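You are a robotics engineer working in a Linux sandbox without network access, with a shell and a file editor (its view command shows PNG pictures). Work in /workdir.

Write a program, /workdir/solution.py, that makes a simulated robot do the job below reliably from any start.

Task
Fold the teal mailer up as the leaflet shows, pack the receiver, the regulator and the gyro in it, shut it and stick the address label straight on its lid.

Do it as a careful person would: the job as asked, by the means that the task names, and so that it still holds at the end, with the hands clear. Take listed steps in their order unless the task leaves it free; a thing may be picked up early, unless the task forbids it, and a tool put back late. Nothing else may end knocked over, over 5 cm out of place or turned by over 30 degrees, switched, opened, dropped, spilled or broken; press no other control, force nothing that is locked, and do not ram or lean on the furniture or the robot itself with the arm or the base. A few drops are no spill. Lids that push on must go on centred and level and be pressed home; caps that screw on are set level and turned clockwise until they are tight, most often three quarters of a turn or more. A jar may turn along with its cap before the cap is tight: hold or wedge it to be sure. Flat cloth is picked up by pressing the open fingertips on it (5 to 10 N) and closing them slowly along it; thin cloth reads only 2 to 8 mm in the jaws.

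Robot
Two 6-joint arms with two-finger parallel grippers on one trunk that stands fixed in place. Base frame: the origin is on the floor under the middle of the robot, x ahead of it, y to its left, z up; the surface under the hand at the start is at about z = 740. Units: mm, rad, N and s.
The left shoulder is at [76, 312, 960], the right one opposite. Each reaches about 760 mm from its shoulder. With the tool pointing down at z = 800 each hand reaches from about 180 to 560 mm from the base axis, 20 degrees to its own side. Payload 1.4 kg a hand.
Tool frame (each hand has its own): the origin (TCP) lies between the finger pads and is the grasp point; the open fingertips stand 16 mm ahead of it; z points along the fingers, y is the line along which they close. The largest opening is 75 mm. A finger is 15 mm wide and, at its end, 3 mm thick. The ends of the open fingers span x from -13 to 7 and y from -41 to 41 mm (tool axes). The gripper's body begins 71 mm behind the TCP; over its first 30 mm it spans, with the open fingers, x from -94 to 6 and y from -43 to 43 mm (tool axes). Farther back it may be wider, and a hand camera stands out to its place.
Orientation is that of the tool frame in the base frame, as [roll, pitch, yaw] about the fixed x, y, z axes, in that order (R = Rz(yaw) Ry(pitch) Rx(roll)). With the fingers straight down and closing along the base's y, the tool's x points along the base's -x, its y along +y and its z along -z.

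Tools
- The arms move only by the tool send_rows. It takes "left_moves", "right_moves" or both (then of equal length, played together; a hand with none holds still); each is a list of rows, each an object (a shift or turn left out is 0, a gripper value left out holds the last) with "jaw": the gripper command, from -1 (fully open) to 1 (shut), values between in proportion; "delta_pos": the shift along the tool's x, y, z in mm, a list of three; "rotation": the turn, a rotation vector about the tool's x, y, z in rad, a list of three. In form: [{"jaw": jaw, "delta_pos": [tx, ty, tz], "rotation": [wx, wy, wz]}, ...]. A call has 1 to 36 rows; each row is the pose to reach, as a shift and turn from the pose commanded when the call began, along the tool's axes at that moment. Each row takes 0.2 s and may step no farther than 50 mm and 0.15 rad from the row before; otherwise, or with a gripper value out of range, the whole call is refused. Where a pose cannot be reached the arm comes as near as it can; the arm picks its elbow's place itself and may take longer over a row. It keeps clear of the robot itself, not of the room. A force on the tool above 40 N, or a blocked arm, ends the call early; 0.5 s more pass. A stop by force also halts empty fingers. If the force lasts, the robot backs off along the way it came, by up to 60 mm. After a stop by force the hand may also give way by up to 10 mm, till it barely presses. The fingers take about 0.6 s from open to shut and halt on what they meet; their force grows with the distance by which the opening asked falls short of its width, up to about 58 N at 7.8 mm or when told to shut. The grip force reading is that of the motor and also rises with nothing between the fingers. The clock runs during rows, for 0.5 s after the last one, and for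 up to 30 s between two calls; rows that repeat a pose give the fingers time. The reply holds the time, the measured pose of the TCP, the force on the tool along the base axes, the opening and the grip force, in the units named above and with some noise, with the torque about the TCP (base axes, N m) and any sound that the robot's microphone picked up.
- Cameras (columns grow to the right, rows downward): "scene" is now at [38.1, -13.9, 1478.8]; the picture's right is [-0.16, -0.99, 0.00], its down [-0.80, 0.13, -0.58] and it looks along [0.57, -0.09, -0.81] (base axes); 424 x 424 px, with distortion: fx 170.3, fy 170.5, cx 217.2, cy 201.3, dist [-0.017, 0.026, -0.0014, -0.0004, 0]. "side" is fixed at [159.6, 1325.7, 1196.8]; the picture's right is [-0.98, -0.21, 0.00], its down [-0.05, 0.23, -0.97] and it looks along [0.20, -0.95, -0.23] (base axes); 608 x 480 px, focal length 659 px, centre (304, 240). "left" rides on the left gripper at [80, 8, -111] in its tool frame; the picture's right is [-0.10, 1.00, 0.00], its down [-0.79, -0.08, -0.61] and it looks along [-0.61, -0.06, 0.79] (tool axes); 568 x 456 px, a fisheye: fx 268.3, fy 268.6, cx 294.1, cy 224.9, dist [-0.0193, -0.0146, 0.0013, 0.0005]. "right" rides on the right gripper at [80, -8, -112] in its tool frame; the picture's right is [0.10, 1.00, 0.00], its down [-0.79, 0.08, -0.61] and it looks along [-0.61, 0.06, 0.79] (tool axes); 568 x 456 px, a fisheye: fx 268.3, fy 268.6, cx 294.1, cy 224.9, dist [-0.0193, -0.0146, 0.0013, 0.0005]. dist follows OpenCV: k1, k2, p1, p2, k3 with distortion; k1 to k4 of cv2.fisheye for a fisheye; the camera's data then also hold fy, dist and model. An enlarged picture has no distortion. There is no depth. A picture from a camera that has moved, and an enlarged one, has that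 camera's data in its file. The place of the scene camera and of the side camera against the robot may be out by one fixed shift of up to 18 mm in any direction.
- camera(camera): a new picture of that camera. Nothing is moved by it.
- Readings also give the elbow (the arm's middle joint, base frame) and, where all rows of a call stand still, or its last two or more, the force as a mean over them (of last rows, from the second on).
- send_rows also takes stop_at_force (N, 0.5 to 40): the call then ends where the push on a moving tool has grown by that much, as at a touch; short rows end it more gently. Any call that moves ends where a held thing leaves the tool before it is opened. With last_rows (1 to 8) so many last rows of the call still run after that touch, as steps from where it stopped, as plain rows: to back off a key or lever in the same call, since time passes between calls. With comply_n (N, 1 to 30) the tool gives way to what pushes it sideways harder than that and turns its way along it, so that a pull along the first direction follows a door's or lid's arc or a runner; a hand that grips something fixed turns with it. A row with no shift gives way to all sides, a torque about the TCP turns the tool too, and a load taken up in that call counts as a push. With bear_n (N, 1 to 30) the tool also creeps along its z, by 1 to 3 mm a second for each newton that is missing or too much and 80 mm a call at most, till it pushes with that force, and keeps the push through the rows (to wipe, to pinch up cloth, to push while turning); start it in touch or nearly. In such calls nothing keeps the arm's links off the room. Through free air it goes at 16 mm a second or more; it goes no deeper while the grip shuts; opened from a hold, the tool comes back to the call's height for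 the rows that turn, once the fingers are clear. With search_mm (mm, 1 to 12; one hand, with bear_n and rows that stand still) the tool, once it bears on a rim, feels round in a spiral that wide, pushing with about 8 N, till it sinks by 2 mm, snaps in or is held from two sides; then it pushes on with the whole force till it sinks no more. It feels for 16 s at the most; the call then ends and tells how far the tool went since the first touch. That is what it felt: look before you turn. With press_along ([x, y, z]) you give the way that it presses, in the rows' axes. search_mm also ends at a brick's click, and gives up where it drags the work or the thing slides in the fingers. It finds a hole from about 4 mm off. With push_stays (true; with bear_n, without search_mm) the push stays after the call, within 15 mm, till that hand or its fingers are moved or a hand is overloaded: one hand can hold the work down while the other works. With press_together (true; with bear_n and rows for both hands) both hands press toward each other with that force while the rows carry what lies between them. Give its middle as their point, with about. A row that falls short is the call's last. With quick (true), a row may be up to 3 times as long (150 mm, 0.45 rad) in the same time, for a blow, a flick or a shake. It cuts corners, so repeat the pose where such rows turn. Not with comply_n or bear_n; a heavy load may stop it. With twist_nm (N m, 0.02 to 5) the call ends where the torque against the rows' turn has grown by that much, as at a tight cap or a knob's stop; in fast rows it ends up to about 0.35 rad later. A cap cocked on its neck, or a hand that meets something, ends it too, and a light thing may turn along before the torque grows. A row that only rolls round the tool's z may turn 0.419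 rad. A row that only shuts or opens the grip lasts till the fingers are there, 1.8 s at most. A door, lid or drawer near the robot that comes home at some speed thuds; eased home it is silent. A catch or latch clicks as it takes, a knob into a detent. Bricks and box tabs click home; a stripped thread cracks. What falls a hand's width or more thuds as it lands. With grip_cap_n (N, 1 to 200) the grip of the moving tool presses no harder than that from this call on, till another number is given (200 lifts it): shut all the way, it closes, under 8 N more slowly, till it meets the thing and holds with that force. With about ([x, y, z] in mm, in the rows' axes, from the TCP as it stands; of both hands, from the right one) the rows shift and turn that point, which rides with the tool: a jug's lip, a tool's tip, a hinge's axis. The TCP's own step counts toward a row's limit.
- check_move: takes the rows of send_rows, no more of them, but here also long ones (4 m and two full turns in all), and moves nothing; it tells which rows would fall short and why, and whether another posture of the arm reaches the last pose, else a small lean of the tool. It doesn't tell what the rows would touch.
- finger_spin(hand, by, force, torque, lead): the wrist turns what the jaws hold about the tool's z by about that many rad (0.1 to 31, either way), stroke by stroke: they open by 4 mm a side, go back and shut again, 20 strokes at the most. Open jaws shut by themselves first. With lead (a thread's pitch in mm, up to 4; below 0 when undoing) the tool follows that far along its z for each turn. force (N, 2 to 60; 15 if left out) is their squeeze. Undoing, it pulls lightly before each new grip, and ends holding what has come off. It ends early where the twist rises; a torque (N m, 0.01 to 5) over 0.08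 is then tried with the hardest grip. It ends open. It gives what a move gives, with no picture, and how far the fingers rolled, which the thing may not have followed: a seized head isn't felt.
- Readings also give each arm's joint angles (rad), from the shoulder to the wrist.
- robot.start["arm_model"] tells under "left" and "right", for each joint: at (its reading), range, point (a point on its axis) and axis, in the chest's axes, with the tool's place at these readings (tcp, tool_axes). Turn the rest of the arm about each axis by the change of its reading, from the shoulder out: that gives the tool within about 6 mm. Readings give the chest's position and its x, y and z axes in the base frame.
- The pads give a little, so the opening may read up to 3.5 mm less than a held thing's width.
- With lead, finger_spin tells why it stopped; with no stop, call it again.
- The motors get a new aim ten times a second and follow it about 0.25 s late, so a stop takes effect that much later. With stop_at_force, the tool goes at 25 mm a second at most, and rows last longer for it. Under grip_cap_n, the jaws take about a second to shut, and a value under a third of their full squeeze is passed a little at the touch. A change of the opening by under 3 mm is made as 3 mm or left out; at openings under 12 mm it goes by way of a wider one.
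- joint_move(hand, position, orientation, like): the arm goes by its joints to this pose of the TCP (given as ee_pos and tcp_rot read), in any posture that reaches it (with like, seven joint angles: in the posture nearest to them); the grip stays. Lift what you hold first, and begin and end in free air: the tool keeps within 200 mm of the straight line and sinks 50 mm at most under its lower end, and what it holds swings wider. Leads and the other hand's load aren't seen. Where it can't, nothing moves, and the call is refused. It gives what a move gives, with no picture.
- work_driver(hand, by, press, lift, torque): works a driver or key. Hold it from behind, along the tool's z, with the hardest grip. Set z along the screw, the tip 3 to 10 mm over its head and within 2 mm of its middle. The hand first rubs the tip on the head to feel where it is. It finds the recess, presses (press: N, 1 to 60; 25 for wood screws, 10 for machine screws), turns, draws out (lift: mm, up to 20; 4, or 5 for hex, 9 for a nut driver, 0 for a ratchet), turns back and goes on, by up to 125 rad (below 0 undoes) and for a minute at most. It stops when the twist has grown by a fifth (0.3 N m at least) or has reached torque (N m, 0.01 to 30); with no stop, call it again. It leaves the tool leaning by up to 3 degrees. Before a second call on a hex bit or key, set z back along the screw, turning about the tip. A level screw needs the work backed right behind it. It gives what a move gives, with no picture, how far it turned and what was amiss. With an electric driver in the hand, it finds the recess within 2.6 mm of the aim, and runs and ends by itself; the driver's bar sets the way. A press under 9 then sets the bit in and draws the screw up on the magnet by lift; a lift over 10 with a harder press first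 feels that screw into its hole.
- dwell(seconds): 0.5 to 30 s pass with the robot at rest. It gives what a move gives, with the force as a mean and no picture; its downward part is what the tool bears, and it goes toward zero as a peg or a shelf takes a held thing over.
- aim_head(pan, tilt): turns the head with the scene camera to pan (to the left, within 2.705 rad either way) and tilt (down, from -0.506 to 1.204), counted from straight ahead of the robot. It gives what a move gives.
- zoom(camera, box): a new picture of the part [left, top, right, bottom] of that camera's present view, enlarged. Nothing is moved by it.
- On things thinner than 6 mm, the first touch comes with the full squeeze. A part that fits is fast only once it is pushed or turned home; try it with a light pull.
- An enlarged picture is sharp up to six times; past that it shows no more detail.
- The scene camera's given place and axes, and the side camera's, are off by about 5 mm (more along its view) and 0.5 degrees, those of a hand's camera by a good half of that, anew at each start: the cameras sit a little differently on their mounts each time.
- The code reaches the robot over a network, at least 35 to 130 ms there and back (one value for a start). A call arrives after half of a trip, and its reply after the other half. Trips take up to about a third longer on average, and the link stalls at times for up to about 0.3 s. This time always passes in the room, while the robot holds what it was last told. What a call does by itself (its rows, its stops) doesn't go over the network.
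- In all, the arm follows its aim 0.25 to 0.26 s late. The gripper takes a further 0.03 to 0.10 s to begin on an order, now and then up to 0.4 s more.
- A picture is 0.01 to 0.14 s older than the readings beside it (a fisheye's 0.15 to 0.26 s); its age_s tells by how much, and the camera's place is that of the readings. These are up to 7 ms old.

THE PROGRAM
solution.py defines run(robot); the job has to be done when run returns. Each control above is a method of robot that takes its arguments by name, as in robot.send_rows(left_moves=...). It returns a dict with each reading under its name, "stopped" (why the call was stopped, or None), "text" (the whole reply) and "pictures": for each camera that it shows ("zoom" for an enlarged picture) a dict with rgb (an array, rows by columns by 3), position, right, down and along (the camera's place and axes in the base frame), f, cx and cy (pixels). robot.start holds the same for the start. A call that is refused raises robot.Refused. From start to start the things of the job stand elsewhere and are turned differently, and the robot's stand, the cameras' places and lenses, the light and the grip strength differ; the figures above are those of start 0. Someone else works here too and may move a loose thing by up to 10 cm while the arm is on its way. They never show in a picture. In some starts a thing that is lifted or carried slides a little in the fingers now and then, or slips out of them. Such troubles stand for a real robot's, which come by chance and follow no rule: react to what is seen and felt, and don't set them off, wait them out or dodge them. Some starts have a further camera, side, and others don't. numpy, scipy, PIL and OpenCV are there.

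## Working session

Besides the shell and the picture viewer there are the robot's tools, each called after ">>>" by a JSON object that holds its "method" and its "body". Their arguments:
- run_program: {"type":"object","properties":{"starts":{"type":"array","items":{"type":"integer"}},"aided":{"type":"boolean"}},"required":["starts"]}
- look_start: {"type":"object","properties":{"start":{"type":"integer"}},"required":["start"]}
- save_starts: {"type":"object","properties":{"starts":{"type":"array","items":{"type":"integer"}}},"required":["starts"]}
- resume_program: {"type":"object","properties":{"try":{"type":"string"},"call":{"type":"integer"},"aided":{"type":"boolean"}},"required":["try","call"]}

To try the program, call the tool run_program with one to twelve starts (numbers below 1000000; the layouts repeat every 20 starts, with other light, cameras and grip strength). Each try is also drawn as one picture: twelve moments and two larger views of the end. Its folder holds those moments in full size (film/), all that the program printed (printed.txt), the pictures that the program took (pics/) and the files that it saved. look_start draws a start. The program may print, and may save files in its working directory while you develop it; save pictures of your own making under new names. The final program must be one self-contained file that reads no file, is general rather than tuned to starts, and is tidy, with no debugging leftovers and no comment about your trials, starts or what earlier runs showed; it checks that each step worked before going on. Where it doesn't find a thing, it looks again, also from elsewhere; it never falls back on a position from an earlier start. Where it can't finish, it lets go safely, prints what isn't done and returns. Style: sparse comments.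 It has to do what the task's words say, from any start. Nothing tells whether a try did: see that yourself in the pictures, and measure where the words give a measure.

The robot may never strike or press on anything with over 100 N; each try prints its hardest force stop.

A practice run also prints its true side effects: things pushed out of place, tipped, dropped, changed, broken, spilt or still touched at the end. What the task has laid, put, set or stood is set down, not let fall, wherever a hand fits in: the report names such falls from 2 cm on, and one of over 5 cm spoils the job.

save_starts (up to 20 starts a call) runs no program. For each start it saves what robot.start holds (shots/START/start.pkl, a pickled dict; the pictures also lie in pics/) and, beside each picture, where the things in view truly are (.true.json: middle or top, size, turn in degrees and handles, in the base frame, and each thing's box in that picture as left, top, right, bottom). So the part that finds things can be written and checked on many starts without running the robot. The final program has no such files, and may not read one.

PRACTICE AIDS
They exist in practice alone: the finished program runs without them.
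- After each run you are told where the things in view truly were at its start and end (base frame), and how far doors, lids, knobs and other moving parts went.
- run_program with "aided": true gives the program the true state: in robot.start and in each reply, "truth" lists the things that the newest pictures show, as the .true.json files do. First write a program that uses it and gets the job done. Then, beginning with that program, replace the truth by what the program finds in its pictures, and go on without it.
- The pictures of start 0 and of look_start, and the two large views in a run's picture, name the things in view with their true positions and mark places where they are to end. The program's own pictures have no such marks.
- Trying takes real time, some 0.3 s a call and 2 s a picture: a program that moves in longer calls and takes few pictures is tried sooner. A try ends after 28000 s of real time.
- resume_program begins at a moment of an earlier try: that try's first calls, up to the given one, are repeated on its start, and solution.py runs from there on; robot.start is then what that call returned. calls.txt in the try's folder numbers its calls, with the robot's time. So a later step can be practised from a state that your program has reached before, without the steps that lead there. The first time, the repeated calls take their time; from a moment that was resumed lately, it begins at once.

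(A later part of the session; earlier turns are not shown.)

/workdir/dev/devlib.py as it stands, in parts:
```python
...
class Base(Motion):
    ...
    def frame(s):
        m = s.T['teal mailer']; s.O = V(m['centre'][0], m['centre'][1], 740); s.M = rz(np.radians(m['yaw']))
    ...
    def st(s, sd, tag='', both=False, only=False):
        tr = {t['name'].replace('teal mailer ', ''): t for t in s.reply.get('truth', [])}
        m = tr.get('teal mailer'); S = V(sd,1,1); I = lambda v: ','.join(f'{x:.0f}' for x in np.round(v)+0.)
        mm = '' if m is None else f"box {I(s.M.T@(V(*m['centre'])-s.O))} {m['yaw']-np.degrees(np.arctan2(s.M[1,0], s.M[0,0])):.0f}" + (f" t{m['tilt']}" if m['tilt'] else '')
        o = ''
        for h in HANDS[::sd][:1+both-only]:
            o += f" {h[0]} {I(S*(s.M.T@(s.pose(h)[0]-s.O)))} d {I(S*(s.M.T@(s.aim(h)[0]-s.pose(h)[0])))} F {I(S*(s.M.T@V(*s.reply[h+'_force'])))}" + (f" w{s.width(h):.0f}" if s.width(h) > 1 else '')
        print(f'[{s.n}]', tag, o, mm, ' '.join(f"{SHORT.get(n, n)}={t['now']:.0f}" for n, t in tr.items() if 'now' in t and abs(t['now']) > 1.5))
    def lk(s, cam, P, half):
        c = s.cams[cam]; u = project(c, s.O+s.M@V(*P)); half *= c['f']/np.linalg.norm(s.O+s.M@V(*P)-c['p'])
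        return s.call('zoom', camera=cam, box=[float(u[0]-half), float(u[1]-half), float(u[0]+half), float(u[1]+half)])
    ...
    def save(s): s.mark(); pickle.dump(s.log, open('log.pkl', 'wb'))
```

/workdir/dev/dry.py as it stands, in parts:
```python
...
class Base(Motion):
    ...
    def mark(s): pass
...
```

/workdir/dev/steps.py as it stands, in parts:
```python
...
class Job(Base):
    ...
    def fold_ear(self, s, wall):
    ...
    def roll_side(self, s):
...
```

```bash
cd /workdir; cat dev/core.py
```

```text
import numpy as np
import cv2
from scipy.ndimage import map_coordinates
from scipy.optimize import least_squares
from scipy.spatial.transform import Rotation

HANDS = ('right', 'left')
SIGN = {'right': 1, 'left': -1}
TABLE = 740.0
TIP = np.array([0.0, 0.0, 16.0])


def V(*v):
    return np.array(v, float)


def unit(v):
    v = np.asarray(v, float)
    return v / np.linalg.norm(v, axis=-1, keepdims=True)


def rx(a):
    c, s = np.cos(a), np.sin(a)
    return np.array([[1, 0, 0], [0, c, -s], [0, s, c]])


def ry(a):
    c, s = np.cos(a), np.sin(a)
    return np.array([[c, 0, s], [0, 1, 0], [-s, 0, c]])


def rz(a):
    c, s = np.cos(a), np.sin(a)
    return np.array([[c, -s, 0], [s, c, 0], [0, 0, 1]])


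def turn(w):
    return cv2.Rodrigues(np.array(w, float))[0]


def turn_of(R):
    return Rotation.from_matrix(R).as_rotvec()


def ori(z, x):
    """The tool's axes, from where its fingers point and the side its camera is on."""
    z = unit(z)
    x = unit(np.asarray(x, float) - z * np.dot(x, z))
    return np.stack([x, np.cross(z, x), z], 1)


def cosd(a):
    return np.cos(np.radians(a))


def sind(a):
    return np.sin(np.radians(a))


# ---------------------------------------------------------------- arms

class Arm:
    """Kinematics of one arm, and the map between its readings and its true pose."""
    UPPER, FORE, BEND, WRIST, FLANGE = 264.0, 252.4, 0.24, 74.0, V(44, 0, 166.3)
    LOW = V(-2.583, -1.535, 0.30, -1.535, 0.035, -2.059)
    HIGH = V(3.019, 2.059, 3.054, 1.535, 3.106, 2.059)
    FRICTION = np.radians([0.2, 0.7, 0.42, 0.28, 0.42, 0.38])
    STIFF = V(80, 80, 80, 11, 11, 11) * 1000
    # joint offsets, base shift, base tilt, camera shift, camera turn
    SPREAD = np.r_[[0.04] * 6, [4.0] * 3, [0.006] * 3, [3.0] * 3, [0.004] * 3]

    def __init__(self, hand):
        self.hand, self.sign = hand, SIGN[hand]
        self.root = V(60, -300 * self.sign, 960)
        self.cal = np.zeros(18)
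        self.slack = np.zeros(6)
        self.trim = np.zeros(6)
        self.push = np.zeros(3)
        self.sent = self.goal = self.drive = self.q = None

    def fk(self, q, links=False):
        R = rz(self.sign * q[0])
        shoulder = self.root + R[:, 0] * 20
        elbow = shoulder + R @ V(np.sin(q[1]), 0, np.cos(q[1])) * self.UPPER
        a = q[1] + q[2] - self.BEND
        wrist = elbow + R @ V(np.sin(a), 0, np.cos(a)) * self.FORE
        R = R @ ry(q[1] + q[2] + q[3])
        hub, motor = wrist + R[:, 2] * self.WRIST, R[:, 0]
        R = R @ rx(self.sign * (q[4] - np.pi / 2)) @ rz(self.sign * q[5])
        p = hub + R @ self.FLANGE
        return (p, R, shoulder, elbow, wrist, hub, motor) if links else (p, R)

    def ik(self, p, R):
        """Joint angles for a pose, and how far they stay from their ends (rad)."""
        w = p - R @ self.FLANGE - self.root
        yaw = np.arctan2(w[1], w[0])
        Q = rz(-yaw) @ R
        pitch = np.arctan2(Q[0, 2], Q[2, 2]) % (2 * np.pi)
        Q = ry(-pitch) @ Q
        swing = np.arctan2(-Q[1, 2], Q[2, 2])
        Q = rx(-swing) @ Q
        u = np.hypot(w[0], w[1]) - 20 - self.WRIST * np.sin(pitch)
        v = w[2] - self.WRIST * np.cos(pitch)
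        c = (u * u + v * v - self.UPPER ** 2 - self.FORE ** 2) / (2 * self.UPPER * self.FORE)
        e = np.arccos(np.clip(c, -1, 1))
        lift = np.arctan2(u, v) - np.arctan2(self.FORE * np.sin(e), self.UPPER + self.FORE * np.cos(e))
        q = V(self.sign * yaw, lift, e + self.BEND, pitch - lift - e - self.BEND,
              np.pi / 2 + self.sign * swing, self.sign * np.arctan2(Q[1, 0], Q[0, 0]))
        return q, min((q - self.LOW).min(), (self.HIGH - q).min()) - max(c - 1, 0) * 2

    def jacobian(self, q):
        """How the fingertips move with each joint."""
        p, R, shoulder, elbow, wrist, hub, motor = self.fk(q, True)
        across = rz(self.sign * q[0])[:, 1]
        axes = np.array([V(0, 0, self.sign), across, across, across, motor * self.sign, R[:, 2] * self.sign])
        return np.cross(axes, p + R @ TIP - np.array([self.root, shoulder, elbow, wrist, hub, hub])).T

    def true(self, q, cal=None):
        cal = self.cal if cal is None else cal
        p, R = self.fk(q + cal[:6])
        B = turn(cal[9:12])
        return self.root + cal[6:9] + B @ (p - self.root), B @ R

    def solve(self, p, R):
        """The readings at which the tool truly has this pose."""
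        B = turn(self.cal[9:12])
        q, _ = self.ik(self.root + B.T @ (p - self.root - self.cal[6:9]), B.T @ R)
        q = q - self.cal[:6]
        return q, min((q - self.LOW).min(), (self.HIGH - q).min())


def project(cam, P):
    d = (np.asarray(P, float) - cam['p']) @ cam['R']
    x, y, z = d[..., 0], d[..., 1], d[..., 2]
    k = cam['dist']
    if cam['fisheye']:
        r = np.hypot(x, y) + 1e-9
        t = np.arctan2(r, z)
        s = np.minimum(t, 1.5) ** 2
        t = t * (1 + s * (k[0] + s * (k[1] + s * (k[2] + s * k[3]))))
        x, y = x * t / r, y * t / r
    else:
        z = np.maximum(z, 1e-3)
        x, y = x / z, y / z
        if k is not None:
            s = np.minimum(x * x + y * y, 4)
            g = 1 + s * (k[0] + s * (k[1] + s * k[4]))
            x, y = (x * g + 2 * k[2] * x * y + k[3] * (s + 2 * x * x),
                    y * g + k[2] * (s + 2 * y * y) + 2 * k[3] * x * y)
    return np.stack([cam['cx'] + cam['f'] * x, cam['cy'] + cam['fy'] * y], -1)


def camera_of(pic):
    R = Rotation.from_matrix(np.stack([pic['right'], pic['down'], pic['along']], 1)).as_matrix()
    return dict(rgb=np.asarray(pic['rgb']), p=V(*pic['position']), R=R, f=pic['f'], fy=pic.get('fy', pic['f']),
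                cx=pic['cx'], cy=pic['cy'], dist=pic.get('dist'), fisheye=pic.get('model') == 'fisheye')


class Motion:
    """Moves both hands along paths of true poses."""

    def __init__(self, robot):
        self.robot = robot
        self.arm = {h: Arm(h) for h in HANDS}
        self.note(robot.start)
        for h in HANDS:
            self.resync(h)

    def note(self, reply):
        if 'left_ee_pos' in reply:
            self.reply = reply
            for h, arm in self.arm.items():
                arm.read = (V(*reply[h + '_ee_pos']), Rotation.from_euler('xyz', reply[h + '_tcp_rot']).as_matrix())
                arm.q = arm.ik(*arm.read)[0]
        return reply

    def call(self, name, **args):
        return self.note(getattr(self.robot, name)(**args))

    def resync(self, h):
        arm = self.arm[h]
        arm.sent, arm.goal, arm.drive = arm.read, arm.q, arm.q
        arm.slack, arm.trim, arm.push = np.zeros(6), np.zeros(6), np.zeros(3)

    def pose(self, h):
        """True pose of the fingertips."""
        p, R = self.arm[h].true(self.arm[h].q)
        return p + R @ TIP, R

    def aim(self, h):
        p, R = self.arm[h].true(self.arm[h].goal)
        return p + R @ TIP, R

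    def width(self, h):
        return self.reply[h + '_gripper_width']

    def move(self, paths, speed=200.0, rate=0.6, **extra):
        """paths: for each hand a list of (fingertip place, axes, jaw, force); None keeps a value."""
        at = {h: (*self.aim(h), self.arm[h].push) for h in paths}
        steps = {h: [] for h in paths}
        for k in range(max(len(w) for w in paths.values())):
            legs, n = {}, 1
            for h, way in paths.items():
                p, R, jaw, F = (*way[min(k, len(way) - 1)], None, None, None)[:4]
                p, R, F = (old if new is None else np.asarray(new, float) for old, new in zip(at[h], (p, R, F)))
                spin = turn_of(at[h][1].T @ R)
                legs[h] = (p, R, F, spin, jaw)
                n = max(n, np.linalg.norm(p - at[h][0]) / (0.2 * speed), np.linalg.norm(spin) / (0.2 * rate),
                        np.linalg.norm(F - at[h][2]) / 2)
            n = int(np.ceil(n - 1e-6))
            for h, (p, R, F, spin, jaw) in legs.items():
                p0, R0, F0 = at[h]
                for t in np.arange(1, n + 1) / n:
                    Q = R0 @ turn(spin * t)
                    q, _ = self.arm[h].solve(p0 + (p - p0) * t - Q @ TIP, Q)
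                    steps[h].append((q, jaw, F0 + (F - F0) * t))
                at[h] = (p, R, F)
        return self.play(steps, **extra)

    def travel(self, goals, speed=250.0):
        """Goes by the joints, through free air, to these poses (fingertip place, axes, jaw)."""
        ends = {h: self.arm[h].solve(p - R @ TIP, R)[0] for h, (p, R, _) in goals.items()}
        n = 1
        for h, q in ends.items():
            way = [self.arm[h].fk(u) for u in np.linspace(self.arm[h].goal, q, 21)]
            for (p0, R0), (p1, R1) in zip(way, way[1:]):
                n = max(n, 20 * np.linalg.norm(p1 - p0) / (0.2 * min(speed, 200)), 20 * np.linalg.norm(turn_of(R0.T @ R1)) / 0.11)
        n = int(np.ceil(n)) + 1
        return self.play({h: [(u, goals[h][2], np.zeros(3)) for u in np.linspace(self.arm[h].goal, q, n + 1)[1:]]
                          for h, q in ends.items()})

    def settle(self, *hands):
        """Takes up the sag of arms that stand in free air."""
        for h in hands:
            arm = self.arm[h]
            arm.trim = np.clip(arm.trim + 0.7 * (arm.goal - arm.q), -0.02, 0.02)

    def drives(self, h, seq):
        """Joint commands that make up for friction and give the force asked at the fingertips."""
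        arm = self.arm[h]
        out = [(arm.ik(*arm.sent)[0], None)]
        for q, jaw, force in seq:
            drive = q + arm.jacobian(q).T @ force / arm.STIFF
            arm.slack = np.clip(arm.slack + (drive - arm.drive) / 0.004, -1, 1)
            arm.goal, arm.drive, arm.push = q, drive, force
            out.append((np.clip(drive + arm.slack * arm.FRICTION + arm.trim, arm.LOW + 0.003, arm.HIGH - 0.003), jaw))
        return out

    def play(self, steps, **extra):
        drives = {h: self.drives(h, seq) for h, seq in steps.items()}
        poses = {h: [] for h in steps}
        for k in range(1, len(next(iter(drives.values())))):
            ends = [(self.arm[h].fk(d[k - 1][0]), self.arm[h].fk(d[k][0])) for h, d in drives.items()]
            n = 1 + int(max(max(np.linalg.norm(b[0] - a[0]) / 46, np.linalg.norm(turn_of(a[1].T @ b[1])) / 0.14) for a, b in ends))
            for h, d in drives.items():
                poses[h] += [(*self.arm[h].fk(q), d[k][1]) for q in np.linspace(d[k - 1][0], d[k][0], n + 1)[1:]]
        for first in range(0, len(next(iter(poses.values()))), 36):
            args = {}
            for h, seq in poses.items():
                p0, R0 = self.arm[h].sent
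                args[h + '_moves'] = [{'delta_pos': (R0.T @ (p - p0)).tolist(), 'rotation': turn_of(R0.T @ R).tolist(),
                                       **({} if jaw is None else {'jaw': float(jaw)})} for p, R, jaw in seq[first:first + 36]]
                self.arm[h].sent = seq[first:first + 36][-1][:2]
            reply = self.call('send_rows', **args, **extra)
            if reply['stopped'] or 'hand out of reach' in reply['text']:
                for h in HANDS if reply['stopped'] else steps:
                    self.resync(h)
                return False
        return True
```

```bash
cd /workdir; cat dev/box.py dev/devlib.py dev/steps.py
```

```text
# ---------------------------------------------------------------- the mailer
# Its frame: the middle of the base on the table, x along it to the right, y toward the lid.

CARD = 3.0
FRONT, SIDE, EAR, LID, TUCK, WING, TOP, INNER = 56.5, 93.2, 90.0, 119.1, 228.4, 83.0, 156.3, 163.05


def both(half):
    return half + [(-x, y) for x, y in half[::-1]]


def make_panels():
    """For each panel: its parent, a point of its crease, the way it extends, its flat outline."""
    ear = [(90, 60), (138.6, 60), (142.2, 63.5), (142.2, 101.5), (117.4, 115.4), (90, 117.5)]
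    wing = [(83, 121.5), (95, 125), (108, 132), (121, 145.3), (135.4, 167.8), (135.4, 203), (83, 221.7)]
    panels = {
        'base': (None, (0, 0), (0, 1), both([(SIDE, -FRONT), (SIDE, FRONT)])),
        'front': ('base', (0, -FRONT), (0, -1), both([(4, -109), (10, -114), (11, -119.3), (90, -119.3), (90, -FRONT)])),
        'back': ('base', (0, FRONT), (0, 1), both([(90, FRONT), (90, LID)])),
        'lid': ('back', (0, LID), (0, 1), both([(82.7, LID), (82.7, TUCK)])),
        'tuck': ('lid', (0, TUCK), (0, 1), both([(77, TUCK), (77, 266), (74.5, 275), (67, 282.5), (58, 285)]))}
    for s, tag in ((1, '+'), (-1, '-')):
        for name, parent, at, outline in (
                ('front ear', 'front', EAR, [(x, -y) for x, y in ear[::-1]]), ('back ear', 'back', EAR, ear),
                ('wing', 'lid', WING, wing),
                ('outer', 'base', SIDE, [(SIDE, -56.8), (TOP, -56.8), (TOP, 56.8), (SIDE, 56.8)]),
                ('top', 'outer' + tag, TOP, [(TOP, -53.3), (INNER, -53.3), (INNER, 53.3), (TOP, 53.3)]),
                ('inner', 'top' + tag, INNER, [(INNER, -53.3), (224, -50.7), (224, 50.7), (INNER, 53.3)])):
            panels[name + tag] = (parent, (s * at, 0), (s, 0), [(s * x, y) for x, y in outline[::s]])
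    return panels


PANELS = make_panels()


def fold(angles):
    """For each panel the turn and shift that take its flat points to their places."""
    frames = {}
    for name, (parent, at, way, _) in PANELS.items():
        R, t = frames.get(parent, (np.eye(3), np.zeros(3)))
        Q = turn(V(way[1], -way[0], 0) * np.radians(angles.get(name, 0)))
        c = V(*at, CARD / 2)
        frames[name] = (R @ Q, t + R @ (c - Q @ c))
    return frames


def folded(panel, point, angles):
    R, t = fold(angles)[panel]
    return R @ V(*point) + t


import pickle, base64
np.set_printoptions(precision=1, suppress=True, linewidth=200)
SHORT = {'front wall':'F','back wall':'B','lid':'L','right outer wall':'Ro','right wall top':'Rt','right inner wall':'Ri','left outer wall':'Lo','left wall top':'Lt','left inner wall':'Li','right front ear':'Rfe','left front ear':'Lfe','right back ear':'Rbe','left back ear':'Lbe','right lid wing':'Rw','left lid wing':'Lw','tuck flap':'T'}
class Base(Motion):
    def __init__(s, robot):
        s.log = []; s.T = {}; s.n = 0
        super().__init__(robot)
        if STATE:
            st = pickle.loads(base64.b64decode(STATE))
            for h in HANDS: s.arm[h].__dict__.update(st['arm'][h])
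            s.O, s.M, s.cams, s.n = st['O'], st['M'], st['cams'], st['n']
        else:
            s.frame(); s.cams = {k: camera_of(v) for k, v in robot.start['pictures'].items()}
            for c in s.cams.values(): c.pop('rgb')
            key = tuple(s.T['teal mailer']['centre'][:2])
            for h in HANDS:
                if key in CAL: s.arm[h].cal = V(*CAL[key][h])
    def mark(s):
        pickle.dump(dict(arm={h: s.arm[h].__dict__ for h in HANDS}, O=s.O, M=s.M, cams=s.cams, n=s.n), open(f'state{s.n}.pkl', 'wb')); print('MARK', s.n)
    def note(s, r):
        for t in r.get('truth', []): s.T[t['name'].replace('teal mailer ', '')] = t
        return super().note(r)
    def call(s, name, **k):
        r = super().call(name, **k); s.n += 1; s.log.append((name, k, r))
        e = ' | '.join(l for l in r['text'].split('\n') if not l.startswith(('left_', 'right_', 'clock', 'chest', 'head', 'left joints allow', 'right joints allow', 'stops so far')))
        if e and name not in ('zoom', 'camera'): print(f'[{s.n}]  !', e[:250])
        return r
    def frame(s):
        m = s.T['teal mailer']; s.O = V(m['centre'][0], m['centre'][1], 740); s.M = rz(np.radians(m['yaw']))
    def tip(s, sd, k=0): return V(sd,1,1)*(s.M.T@(s.aim(HANDS[::sd][k])[0]-s.O))
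    def st(s, sd, tag='', both=False, only=False):
        tr = {t['name'].replace('teal mailer ', ''): t for t in s.reply.get('truth', [])}
        m = tr.get('teal mailer'); S = V(sd,1,1); I = lambda v: ','.join(f'{x:.0f}' for x in np.round(v)+0.)
        mm = '' if m is None else f"box {I(s.M.T@(V(*m['centre'])-s.O))} {m['yaw']-np.degrees(np.arctan2(s.M[1,0], s.M[0,0])):.0f}" + (f" t{m['tilt']}" if m['tilt'] else '')
        o = ''
        for h in HANDS[::sd][:1+both-only]:
            o += f" {h[0]} {I(S*(s.M.T@(s.pose(h)[0]-s.O)))} d {I(S*(s.M.T@(s.aim(h)[0]-s.pose(h)[0])))} F {I(S*(s.M.T@V(*s.reply[h+'_force'])))}" + (f" w{s.width(h):.0f}" if s.width(h) > 1 else '')
        print(f'[{s.n}]', tag, o, mm, ' '.join(f"{SHORT.get(n, n)}={t['now']:.0f}" for n, t in tr.items() if 'now' in t and abs(t['now']) > 1.5))
    def lk(s, cam, P, half):
        c = s.cams[cam]; u = project(c, s.O+s.M@V(*P)); half *= c['f']/np.linalg.norm(s.O+s.M@V(*P)-c['p'])
        return s.call('zoom', camera=cam, box=[float(u[0]-half), float(u[1]-half), float(u[0]+half), float(u[1]+half)])
    def cam(s, c): return s.call('camera', camera=c)
    def save(s): s.mark(); pickle.dump(s.log, open('log.pkl', 'wb'))
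# ---------------------------------------------------------------- the job
# Steps are written for the right hand at work and the left one holding; s = -1 mirrors them.

SHUT, OPEN = 1.0, -1.0
UP = V(0, 0, 1)
FREE = (0, 0, 0)


def finger_edges():
    back = np.arange(0, 72, 2.0)
    slope, thick = np.interp(back, (0, 48, 59, 69), (-6, -48, -60, -94)), np.interp(back, (0, 28, 76), (3, 7, 25))
    return np.vstack([np.stack([x + 0 * back, y, -back], 1) for x in (slope, 6.5) for y in (thick, 0 * back)])


FINGER = finger_edges()


def jaw_for(width):
    return 1 - width / 37.5


def at(p=None, R=None, jaw=None, F=None):
    return p, R, jaw, F


def lean(x, y, heading):
    """Fingers down and leaning toward x and y, the camera on the side given in degrees."""
    return ori((x, y, -1), (cosd(heading), sind(heading), 0))


def corner(R, way):
    """From the middle of the shut fingertips to their corner that lies farthest this way."""
    return R @ (np.tanh(8 * (R.T @ V(*way))) * V(6.5, 3, 0))


def blend(x, keys, values):
    return V(*[np.interp(x, keys, column) for column in np.transpose(values)])


def behind(panel, point, angles, R, force=0.0):
    """The shut fingers just touching a panel's outer face, their tips at this point of it."""
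    Q, t = fold(angles)[panel]
    P = np.vstack([FINGER, FINGER * V(1, -1, 1)]) @ R.T @ Q + V(*point, 0)
    outline = np.array(PANELS[panel][3], np.float32)
    depth = max(z for x, y, z in P if cv2.pointPolygonTest(outline, (x, y), True) > -1)
    return at(Q @ V(*point, -depth) + t, R, SHUT, force * Q[:, 2])


class Job(Base):
    def hands(self, s):
        return HANDS[::s]

    def world(self, s, point):
        p, R, jaw, F = (*point, None, None, None)[:4]
        M = self.M * V(s, 1, 1)
        return (None if p is None else self.O + M @ V(*p), None if R is None else M @ R * V(1, s, 1), jaw,
                None if F is None else M @ V(*F))

    def go(self, s, work=None, hold=None, speed=180.0, rate=0.65, **extra):
        paths = {h: [self.world(s, w) for w in (way if isinstance(way, list) else [way])]
                 for h, way in zip(self.hands(s), (work, hold)) if way is not None}
        return self.move(paths, speed, rate, **extra)

    def fly(self, s, work=None, hold=None):
        return self.travel({h: self.world(s, w)[:3] for h, w in zip(self.hands(s), (work, hold)) if w is not None})

    def wait(self, seconds):
        self.call('dwell', seconds=seconds)

    def press(self, s, p, R, jaw, force, via=(), work=None):
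        """Brings the holding hand down on a point and has it press there."""
        p = V(*p) - corner(R, -UP)
        self.go(s, work, [at(F=FREE), *via, at(p + UP * 28, R, jaw), at(p + UP * 11)])
        self.go(s, hold=[at(p - UP), at(F=-force * UP)], speed=16)

    def off(self, s, height):
        """The holding hand's place, lifted to this height."""
        return at(self.tip(s, 1) * V(1, 1, 0) + UP * height)

    def pry(self, s, panel, edge, R, push, lift, top):
        """Stands one finger pad against a flap's edge, pushes toward its crease and rises till it stays up."""
        out = V(*PANELS[panel][2], 0)
        lead = -30 * R[:, 1] * np.sign(R[:, 1] @ out) + UP * 5 * abs(R[2, 0])
        start = V(*edge) + lead + 9 * out
        self.go(s, [at(start + UP * 45, R, jaw_for(60)), at(start + UP * 11)])
        self.settle(self.hands(s)[0])
        self.go(s, [at(start - UP), at(F=-2 * UP), at(V(*edge) + lead - UP, F=-1.5 * out - 2 * UP)], speed=13)
        brace = lambda f: at(F=0.5 * f * out - 18 * UP)
        ramp = np.linspace(2, push, 5)
        way = [at(F=-f * out - 3 * UP) for f in ramp]
        for a in np.linspace(0, top, 8)[1:]:
            along, across = out * cosd(a) + UP * sind(a), UP * cosd(a) - out * sind(a)
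            way.append(at(folded(panel, edge, {panel: a}) + lead, F=lift * min(a / 14, 1) * across - push * along))
        self.go(s, way, [brace(f) for f in ramp], speed=30)
        self.st(s, 'pried')  #D
        back = folded(panel, edge, {panel: top / 2}) + lead
        self.go(s, [at(back, F=FREE), at(back + 10 * out + 25 * UP)], brace(0), speed=80)
        self.st(s, 'free')  #D

    def pinch_wing(self):
        R, H = ori((-0.09, 0.12, -1), (0, -1, 0)), ori((0.45, 0.35, -1), (-0.45, -0.35, 0))
        self.fly(1, at((115, 183, 80), R, jaw_for(60)), at((-40, 160, 80), H, OPEN))
        self.press(1, (-40, 160, CARD), H, OPEN, 18)
        self.pry(1, 'wing+', (135.4, 183, 0), R, 12, 4, 52)
        L = self.grip(0)[1]
        low = V(124, 184, 3) + 30 * L[:, 1] * np.sign(L[2, 1])
        self.go(1, [at(low + V(30, 0, 35), L), at(low + V(30, 0, 0))], speed=100)
        self.go(1, [at(low), self.grip(0), at(jaw=SHUT)], speed=50, grip_cap_n=20)
        self.st(1, 'pinch')  #D

    def grip(self, back, front=0, across=0, along=0):
        """The pose of the hand that pinches the wing, with the base tipped up about the front crease."""
        B, c, a = rx(np.radians(front)), V(0, -FRONT, 0), back + front
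        Q, t = fold({'back': back, 'wing+': np.interp(a, (80, 110), (55, 30))})['wing+']
        R = B @ Q @ rz(np.radians(min(a * 0.75 - 15, 54))) @ ori((-1, 0, 0), (0, -1, 0))
        return at(c + B @ (Q @ V(121, 184, CARD / 2) + t - c) + 10 * R[:, 2], R, F=rx(np.radians(a)) @ V(0, along, across))

    def lift_lid(self):
        self.press(1, (-55, 0, CARD), ori((0.5, 0.1, -1), (-1, 0, 0)), SHUT, 16, [self.off(1, 28)])
        self.go(1, [self.grip(a, 0, 3) for a in np.linspace(0, 86, 9)[1:]], speed=80)
        self.wait(4)
        self.st(1, 'top')  #D
        self.go(1, [self.grip(a) for a in (74, 62, 50)], speed=90)
        self.go(1, hold=[at(F=FREE), self.off(1, 30)])
        self.st(1, 'rest')  #D

    def carry(self, O, M):
        O0, M0, spin, ways = self.O, self.M, turn_of(self.M.T @ M), {h: [] for h in HANDS}
        held = self.tip(1, 1), self.M.T @ self.aim('left')[1]
        for t in np.linspace(0, 1, 5)[1:]:
            self.O, self.M = O0 + (O - O0) * t, M0 @ turn(spin * t)
            ways['right'].append(self.world(1, self.grip(50)))
            ways['left'].append(self.world(1, held))
        self.move(ways, speed=70)
        self.st(1, 'carried')  #D

    def break_front(self):
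        self.press(1, (40, -76, CARD), ori((0.45, 0.35, -1), (-1, 0, 0)), SHUT, 17)
        self.go(1, [self.grip(52, f, 0.5, 2.5) for f in range(10, 61, 10)], speed=80)
        self.wait(4)
        self.st(1, 'top')  #D
        self.go(1, [self.grip(58, 46, 0.7), self.grip(56, 35), at(jaw=OPEN), at()], speed=80)
        self.go(1, [at(self.tip(1) - 55 * self.grip(56, 35)[1][:, 2]), at(jaw=SHUT)], grip_cap_n=200)
        self.go(1, hold=[at(F=FREE), at((40, -74, 20))], speed=15)
        self.go(1, at((170, -40, 150), ori((-1, 0.35, -1), (1, -1, 0))), [at((30, -75, 60)), at((-110, -40, 90))])
        self.st(1, 'free')  #D

    def crease_front(self, rest):
        R = lean(-0.9, 0.08, -4)

        def push(a, force=0, gap=0):
            edge = folded('front', (34, -119.3, 0), {'front': a})
            face = folded('front', (34, -np.interp(a, (90, 135), (96, 104)), 0), {'front': a})
            tip = edge - UP * min(20, edge[2] - 8) if a < 85 else face
            way = V(-0.1, sind(max(a, 90)), min(cosd(a), 0.2 * cosd(a)))
            return at(tip + V(0, 37.5 - gap, 4), R, OPEN, force * way)
        start = push(rest, 0, 11)[0]
        self.press(1, (-55, 30, CARD), lean(0.55, 0, 180), jaw_for(30), 20, work=[at(start + UP * 60, R, OPEN), at(start + UP * 25)])
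        self.go(1, at(start), speed=40)
        angles = np.linspace(rest, 138, 11)
        force = np.interp(angles, (rest, 50, 80, 95, 120, 138), (1, 3, 4.2, 5.5, 6.5, 9))
        for k in (0, 7, 9):  #D
            m = slice(k, k + (7 if k == 0 else 2))
            self.go(1, [push(*af) for af in zip(angles[m], force[m])], [at(F=(0, -0.3 * f, -20)) for f in force[m]], speed=40)
            self.st(1, angles[m][-1].round())  #D
        self.wait(6)
        self.st(1, 'over')  #D
        self.go(1, [push(120, 4), push(100, 1), push(84), push(68), at(push(68)[0] + V(30, 0, 60))], at(F=(0, 0, -20)), speed=90)
        self.st(1, 'free')  #D

    def crease_back(self, rest):
        def push(a, force=0, clear=0):
            R = ori(blend(a, (50, 90, 120, 150), [(-1, 0.45, -0.6), (-1, 0.1, -0.8), (-1, 0, -1), (-1, -0.1, -1.5)]), (0, -1, 0))
            p, R, jaw, F = behind('tuck', (56, 238), {'back': a}, R, force)
            return at(p + V(clear, 0, 0), R, jaw, F)
        self.press(1, (-203, 0, CARD), lean(0.55, 0, 180), OPEN, 18, [self.off(1, 28), at((-203, 0, 40))], work=[at((160, -20, 150)), push(75, 0, 100)])
        self.go(1, [push(rest - 9, 0, 60), push(rest - 9)], speed=120)
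        self.go(1, [push(a, np.interp(a, (rest, rest * 1.8), (0, 3))) for a in np.linspace(rest, 141, 11)], speed=110)
        self.wait(6)
        self.st(1, 'over')  #D
        self.go(1, [push(a) for a in range(128, 69, -14)] + [push(72, 0, 95)], speed=140)
        self.st(1, 'free')  #D

    def hold_base(self, s, via, work=None):
        self.press(s, (-45, 0, CARD), lean(0.55, 0.12, 175), jaw_for(44), 18, via, work)

    def fold_ear(self, s, wall):
        keys = {'back': [(-1.15, -0.17, -86), (-1.25, -0.2, -82), (-1.7, -0.2, -87), (-2, 0.4, -100), (-1.7, 1.1, -120), (-1.25, 1.35, -146)],
                'front': [(-0.6, 0.3, 16), (-0.65, 0.4, 16), (-0.9, 0.45, 11), (-1, 0.35, 9), (-1, 0.25, 9), (-1, 0.1, 10)]}[wall]

        def push(e, force=0):
            R = lean(*blend(e, range(0, 151, 30), keys))
            return behind(wall + ' ear+', blend(e, (30, 100), [(132, 80), (127, 85)]) * (1, 1 if wall == 'back' else -1), {wall: np.interp(e, (80, 150), (79, 70)), wall + ' ear+': e}, R, force)
        start = push(-18)
        self.go(s, [at(start[0] + (V(50, 0, 55) if wall == 'back' else V(10, 0, 70)), start[1], SHUT), start])
        self.go(s, [push(e, np.interp(e, (0, 150), (1.5, 2.6))) for e in range(0, 157, 13)], speed=60)
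        self.wait(4)
        self.st(s, wall)  #D
        self.go(s, [push(e) for e in (130, 105, 80, 65)] + [at(push(65)[0] + V(45, -10, 55))], speed=100)
        self.st(s, 'free')  #D

    def see(self, s, tag, P=(110, 0, 60), half=130):  #D
        self.st(s, tag); self.lk('scene', V(s, 1, 1) * P, half); self.st(s, '', only=True)  #D

    def roll_side(self, s):
        R = lean(-0.25, 0.03, -90)
        edge = lambda x, z, F: at((x + 2, 0, z), R, SHUT, F)
        self.go(s, [edge(232, 50, FREE), edge(232, 11, FREE)])
        self.settle(self.hands(s)[0])
        self.go(s, [edge(232, -2, FREE), at(F=-3 * UP), edge(224, -2, (-2, 0, -2.5)), at(F=(-4.5, 0, -2))], speed=13)
        self.st(s, 'caught')  #D
        self.go(s, [edge(160 + 64 * cosd(b), 64 * sind(b), (-f, 0, 0.3)) for b, f in ((0, 5), (10, 5), (20, 5), (30, 4.2), (42, 3.2))], speed=30)
        self.see(s, 'flap')  #D
        for part in (((30, 121), (40, 121), (50, 120)), ((62, 117), (74, 111), (86, 106), (100, 104))):  #D
            self.go(s, [edge(SIDE + r * cosd(a), r * sind(a), (-np.interp(a, (30, 60), (2.5, 1.7)), 0, 0)) for a, r in part], speed=60)
            self.see(s, part[-1])  #D
        self.mark()  #D

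        def bend(a, width):
            R = lean(np.interp(a, (30, 120), (-0.25, -0.08)), np.interp(a, (30, 105), (0.2, 0.6)), -90)
            Q, t = fold({'outer+': 90, 'top+': a / 2, 'inner+': a / 2})['inner+']
            tip = Q @ V(205, -10, 0) + t - corner(R, Q[:, 2]) * V(0, 1, 1) - 1.5 * Q[:, 2] * V(1, 0, 0)
            if width is None:
                width = max(96 - tip[0], 0)
            force = np.interp(a, (30, 90, 180), (2.6, 3.2, 3.8)) * blend(a, (0, 90, 135), [(-1, 0, -0.2), (0, 0, -1), (0.2, 0, -1)])
            return at(tip + R[:, 1] * np.sign(R[0, 1]) * width / 2, R, jaw_for(width), force)
        for part in ((30, 45, 60), (75, 90), (105, 120, 135)):  #D
            self.go(s, [bend(a, np.interp(a, (20, 65, 105, 135), (0, 75, 70, 48))) for a in part], speed=40)
            self.see(s, part[-1])  #D
        self.mark()  #D
        for a in (150, 165, 180):
            self.go(s, bend(a, None), speed=40)
            self.see(s, a)  #D
        self.go(s, [at(jaw=SHUT)] * 2)
        self.see(s, 'shut')  #D
        self.mark()  #D
        self.go(s, at(F=(0, 0, -12)))
        self.see(s, 'down')  #D
        self.go(s, [at(F=FREE), at(jaw=jaw_for(35)), at(self.tip(s) + V(0, -30, 70))])
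        self.st(s, 'free')  #D
```

```bash
cd /workdir; cat > dev/e.py <<'E'
def run(robot):
    b = Job(robot)
    def look(P, half):
        b.lk('scene', P, half); b.st(1, 'look'); b.frame(); b.mark()
    b.fold_ear(-1, 'front'); look((-60, 0, 30), 130)
    b.roll_side(-1); look((-60, 0, 30), 130)
    b.save()
E
./mk dev/e.py 42 54; cat mont
```

```text
#!/usr/bin/env python3
import sys,glob
from PIL import Image, ImageDraw
# mont run cols size n1 n2 ...   (numbers of pics, or all)
run=sorted(glob.glob(f'/workdir/runs/{int(sys.argv[1]):03d}_*'))[0] if sys.argv[1].isdigit() else sys.argv[1]
cols=int(sys.argv[2]); W=int(sys.argv[3]); fs=[]
for a in sys.argv[4:] or ['all']:
    if a=='all': fs+=[f for f in sorted(glob.glob(run+'/pics/*.png')) if '/000_' not in f]
    elif '-' in a and a.replace('-','').isdigit():
        lo,hi=map(int,a.split('-'))
        for n in range(lo,hi+1): fs+=sorted(glob.glob(run+f'/pics/{n:03d}_*.png'))
    elif a.isdigit(): fs+=sorted(glob.glob(run+f'/pics/{int(a):03d}_*.png'))
    else: fs+=sorted(glob.glob(run+'/'+a))
ims=[Image.open(f).convert('RGB') for f in fs]
ims=[m.resize((W,int(m.size[1]*W/m.size[0])),Image.LANCZOS) for m in ims]
H=max(m.size[1] for m in ims); rows=(len(ims)+cols-1)//cols
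o=Image.new('RGB',(W*min(cols,len(ims)),H*rows))
for i,(m,f) in enumerate(zip(ims,fs)):
    ImageDraw.Draw(m).text((3,3),f.split('/')[-1][:-4],fill=(255,0,0)); o.paste(m,((i%cols)*W,(i//cols)*H))
o.save('/workdir/pics/a.png'); print(o.size,len(ims))
```

>>> {"method": "resume_program", "body": {"try": "042_start18", "call": 54, "aided": true}}

```text
start 18: the program ran to its end; ended at 205 s after 31 calls; force stops 0; side effects: ml box is still touched; picture: runs/045_start18/film.png
truly, at the start (base frame, mm): teal mailer middle [311.0, -14.0, 741.0], turned -72.0 degrees; receiver middle [422.0, 374.0, 752.0], turned -10.0 degrees; teal mailer inside top [315.0, -13.0, 743.0], turned -72.0 degrees; regulator middle [412.0, 300.0, 753.0], turned -3.0 degrees; gyro middle [432.0, 449.0, 752.0], turned -1.0 degrees; address label middle [358.0, -368.0, 815.0], turned -70.0 degrees; teal mailer front wall middle [227.0, -40.0, 741.0], turned to 0.0 degrees (shut 90.0, open 0.0); sunscreen middle [265.0, 585.0, 781.0], turned -100.0 degrees; teal mailer right front ear middle [263.0, -150.0, 741.0], turned to -0.0 degrees (shut 90.0, open 0.0); teal mailer right outer wall middle [349.0, -133.0, 741.0], turned to -0.0 degrees (shut 90.0, open 0.0); teal mailer right wall top middle [359.0, -166.0, 741.0], turned to 0.0 degrees (shut 90.0, open 0.0); teal mailer back wall middle [395.0, 13.0, 741.0], turned to -0.0 degrees (shut 90.0, open 0.0); teal mailer left front ear middle [194.0, 69.0, 741.0], turned to -0.0 degrees (shut 90.0, open 0.0); teal mailer right back ear middle [428.0, -97.0, 741.0], turned to 0.0 degrees (shut 90.0, open 0.0); teal mailer left outer wall middle [273.0, 105.0, 741.0], turned to -0.0 degrees (shut 90.0, open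 0.0); teal mailer right inner wall middle [370.0, -199.0, 741.0], turned to 0.0 degrees (shut 90.0, open 0.0)
truly, at the end (base frame, mm): teal mailer middle [389.0, 0.0, 741.0], turned -99.0 degrees; receiver middle [422.0, 374.0, 752.0], turned -10.0 degrees; teal mailer inside top [393.0, -1.0, 743.0], turned -99.0 degrees; regulator middle [412.0, 300.0, 753.0], turned -3.0 degrees; gyro middle [432.0, 449.0, 752.0], turned -1.0 degrees; address label middle [358.0, -368.0, 815.0], turned -70.0 degrees; teal mailer left front ear middle [357.0, 97.0, 780.0], turned to 87.2 degrees (shut 90.0, open 0.0); teal mailer right outer wall middle [369.0, -124.0, 742.0], turned to 0.4 degrees (shut 90.0, open 0.0); teal mailer right front ear middle [301.0, -102.0, 768.0], turned to -1.1 degrees (shut 90.0, open 0.0); teal mailer front wall middle [320.0, 11.0, 769.0], turned to 63.8 degrees (shut 90.0, open 0.0); teal mailer right back ear middle [441.0, -126.0, 767.0], turned to -1.1 degrees (shut 90.0, open 0.0); teal mailer back wall middle [461.0, -12.0, 769.0], turned to 59.6 degrees (shut 90.0, open 0.0); teal mailer right wall top middle [363.0, -158.0, 742.0], turned to -0.0 degrees (shut 90.0, open 0.0); teal mailer left outer wall middle [410.0, 123.0, 742.0], turned to 0.1 degrees (shut 90.0, open 0.0); teal mailer left back ear middle [453.0, 80.0, 780.0], turned to 89.5 degrees (shut 90.0, open 0.0); teal mailer left wall top middle [415.0, 157.0, 742.0], turned to 0.2 degrees (shut 90.0, open 0.0)
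truly, parts that move: teal mailer front wall turns from 90 (shut) to 0 (open) degrees: 0 at the start, 0 to 79.5 on the way, 63.8 at the end; teal mailer right front ear turns from 90 (shut) to 0 (open) degrees: -0 at the start, -1.2 to -0 on the way, -1.1 at the end; teal mailer right outer wall turns from 90 (shut) to 0 (open) degrees: -0 at the start, -0 to 0.4 on the way, 0.4 at the end; teal mailer right wall top turns from 90 (shut) to 0 (open) degrees: 0 at the start, 0 to 0 on the way, -0 at the end; teal mailer back wall turns from 90 (shut) to 0 (open) degrees: -0 at the start, -0 to 59.6 on the way, 59.6 at the end; teal mailer left front ear turns from 90 (shut) to 0 (open) degrees: -0 at the start, -0 to 164.9 on the way, 87.2 at the end; teal mailer right back ear turns from 90 (shut) to 0 (open) degrees: 0 at the start, -1.1 to 0 on the way, -1.1 at the end; teal mailer left outer wall turns from 90 (shut) to 0 (open) degrees: -0 at the start, -0 to 0.2 on the way, 0.1 at the end
[57] front  l 57,-59,31 d 1,12,4 F 1,-1,1 box 0,0,1 0 Lfe=165 F=63 B=60 Lbe=90
[58] free  l 158,-39,90 d 0,0,-2 F -2,0,-1 box 0,0,1 0 F=64 B=60 Lfe=96
[59] look  r 53,-9,2 d -9,6,4 F 1,1,21 w43 box 0,0,1 0 F=64 B=60 Lfe=96
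MARK 59
[61] caught  l 223,-1,-1 d 3,1,-1 F 5,1,1 box 0,0,1 0 F=64 B=60
[62] flap  l 196,-1,45 d 14,1,-2 F 0,1,0 box 0,0,1 0 F=64 B=60 Lbe=90
[63]   box 0,0,1 0 F=64 B=60 Lbe=90
[64] (50, 120)  l 163,0,95 d 10,0,-3 F 0,0,-1 box 0,0,1 0 F=64 B=60 Lbe=90 Lfe=96
[65]   box 0,0,1 0 F=64 B=60 Lbe=90 Lfe=96
[66] (100, 104)  l 68,1,104 d 9,-1,-2 F 1,-2,1 box 0,0,1 0 F=64 Lfe=96 Lbe=90 B=60
[67]   box 0,0,1 0 F=64 Lfe=96 Lbe=90 B=60
MARK 67
[68] 60  l 86,-11,82 d 2,7,6 F 0,2,-1 w67 box 0,0,1 0 Lfe=96 Lbe=90 F=64 B=60
[69]   box 0,0,1 0 Lfe=96 Lbe=90 F=64 B=60
[70] 90  l 88,-18,58 d -6,14,11 F -1,1,-1 w74 box 0,0,1 0 Lfe=96 Lbe=90 F=64 B=60
[71]   box 0,0,1 0 Lfe=96 Lbe=90 F=64 B=60
[72] 135  l 90,-23,25 d -11,19,15 F 1,1,1 w48 box 0,0,1 0 Lfe=96 Lbe=90 F=64 B=60
[73]   box 0,0,1 0 Lfe=96 Lbe=90 F=64 B=60
MARK 73
[74] 150  l 91,-23,18 d -11,18,15 F -1,0,0 w33 box 0,0,1 0 Lfe=96 Lbe=90 F=64 B=60
[75]   box 0,0,1 0 Lfe=96 Lbe=90 F=64 B=60
[76] 165  l 97,-25,11 d -13,19,15 F -1,1,1 w23 box 0,0,1 0 Lfe=94 Lbe=90 F=64 B=60
[77]   box 0,0,1 0 Lfe=94 Lbe=90 F=64 B=60
[78] 180  l 100,-29,7 d -10,17,14 F 0,1,0 w13 box 0,0,1 0 Lfe=78 F=64 Lbe=90 B=60
[79]   box 0,0,1 0 Lfe=78 F=64 Lbe=90 B=60
[80] shut  l 94,-27,8 d -4,15,13 F -3,1,0 w2 box -2,0,1 0 Lfe=88 Lbe=90 F=64 B=60
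[81]   box -2,0,1 0 Lfe=88 Lbe=90 F=64 B=60
MARK 81
[82] down  l 93,-29,7 d -3,18,15 F -2,2,7 w2 box -2,0,1 0 Lfe=87 Lbe=90 F=64 B=60
[83]   box -2,0,1 0 Lfe=87 Lbe=90 F=64 B=60
[84] free  l 91,-45,89 d -1,3,2 F 0,1,-2 w35 box -2,0,1 0 Lfe=87 F=64 B=60 Lbe=90
[85] look  r 52,-10,2 d -8,7,4 F 1,2,21 w43 box -2,0,1 0 Lfe=87 F=64 B=60 Lbe=90
MARK 85
MARK 85
```

```bash
cd /workdir; ./mont 45 4 380 all
```

```text
(1520, 1520) 14
```

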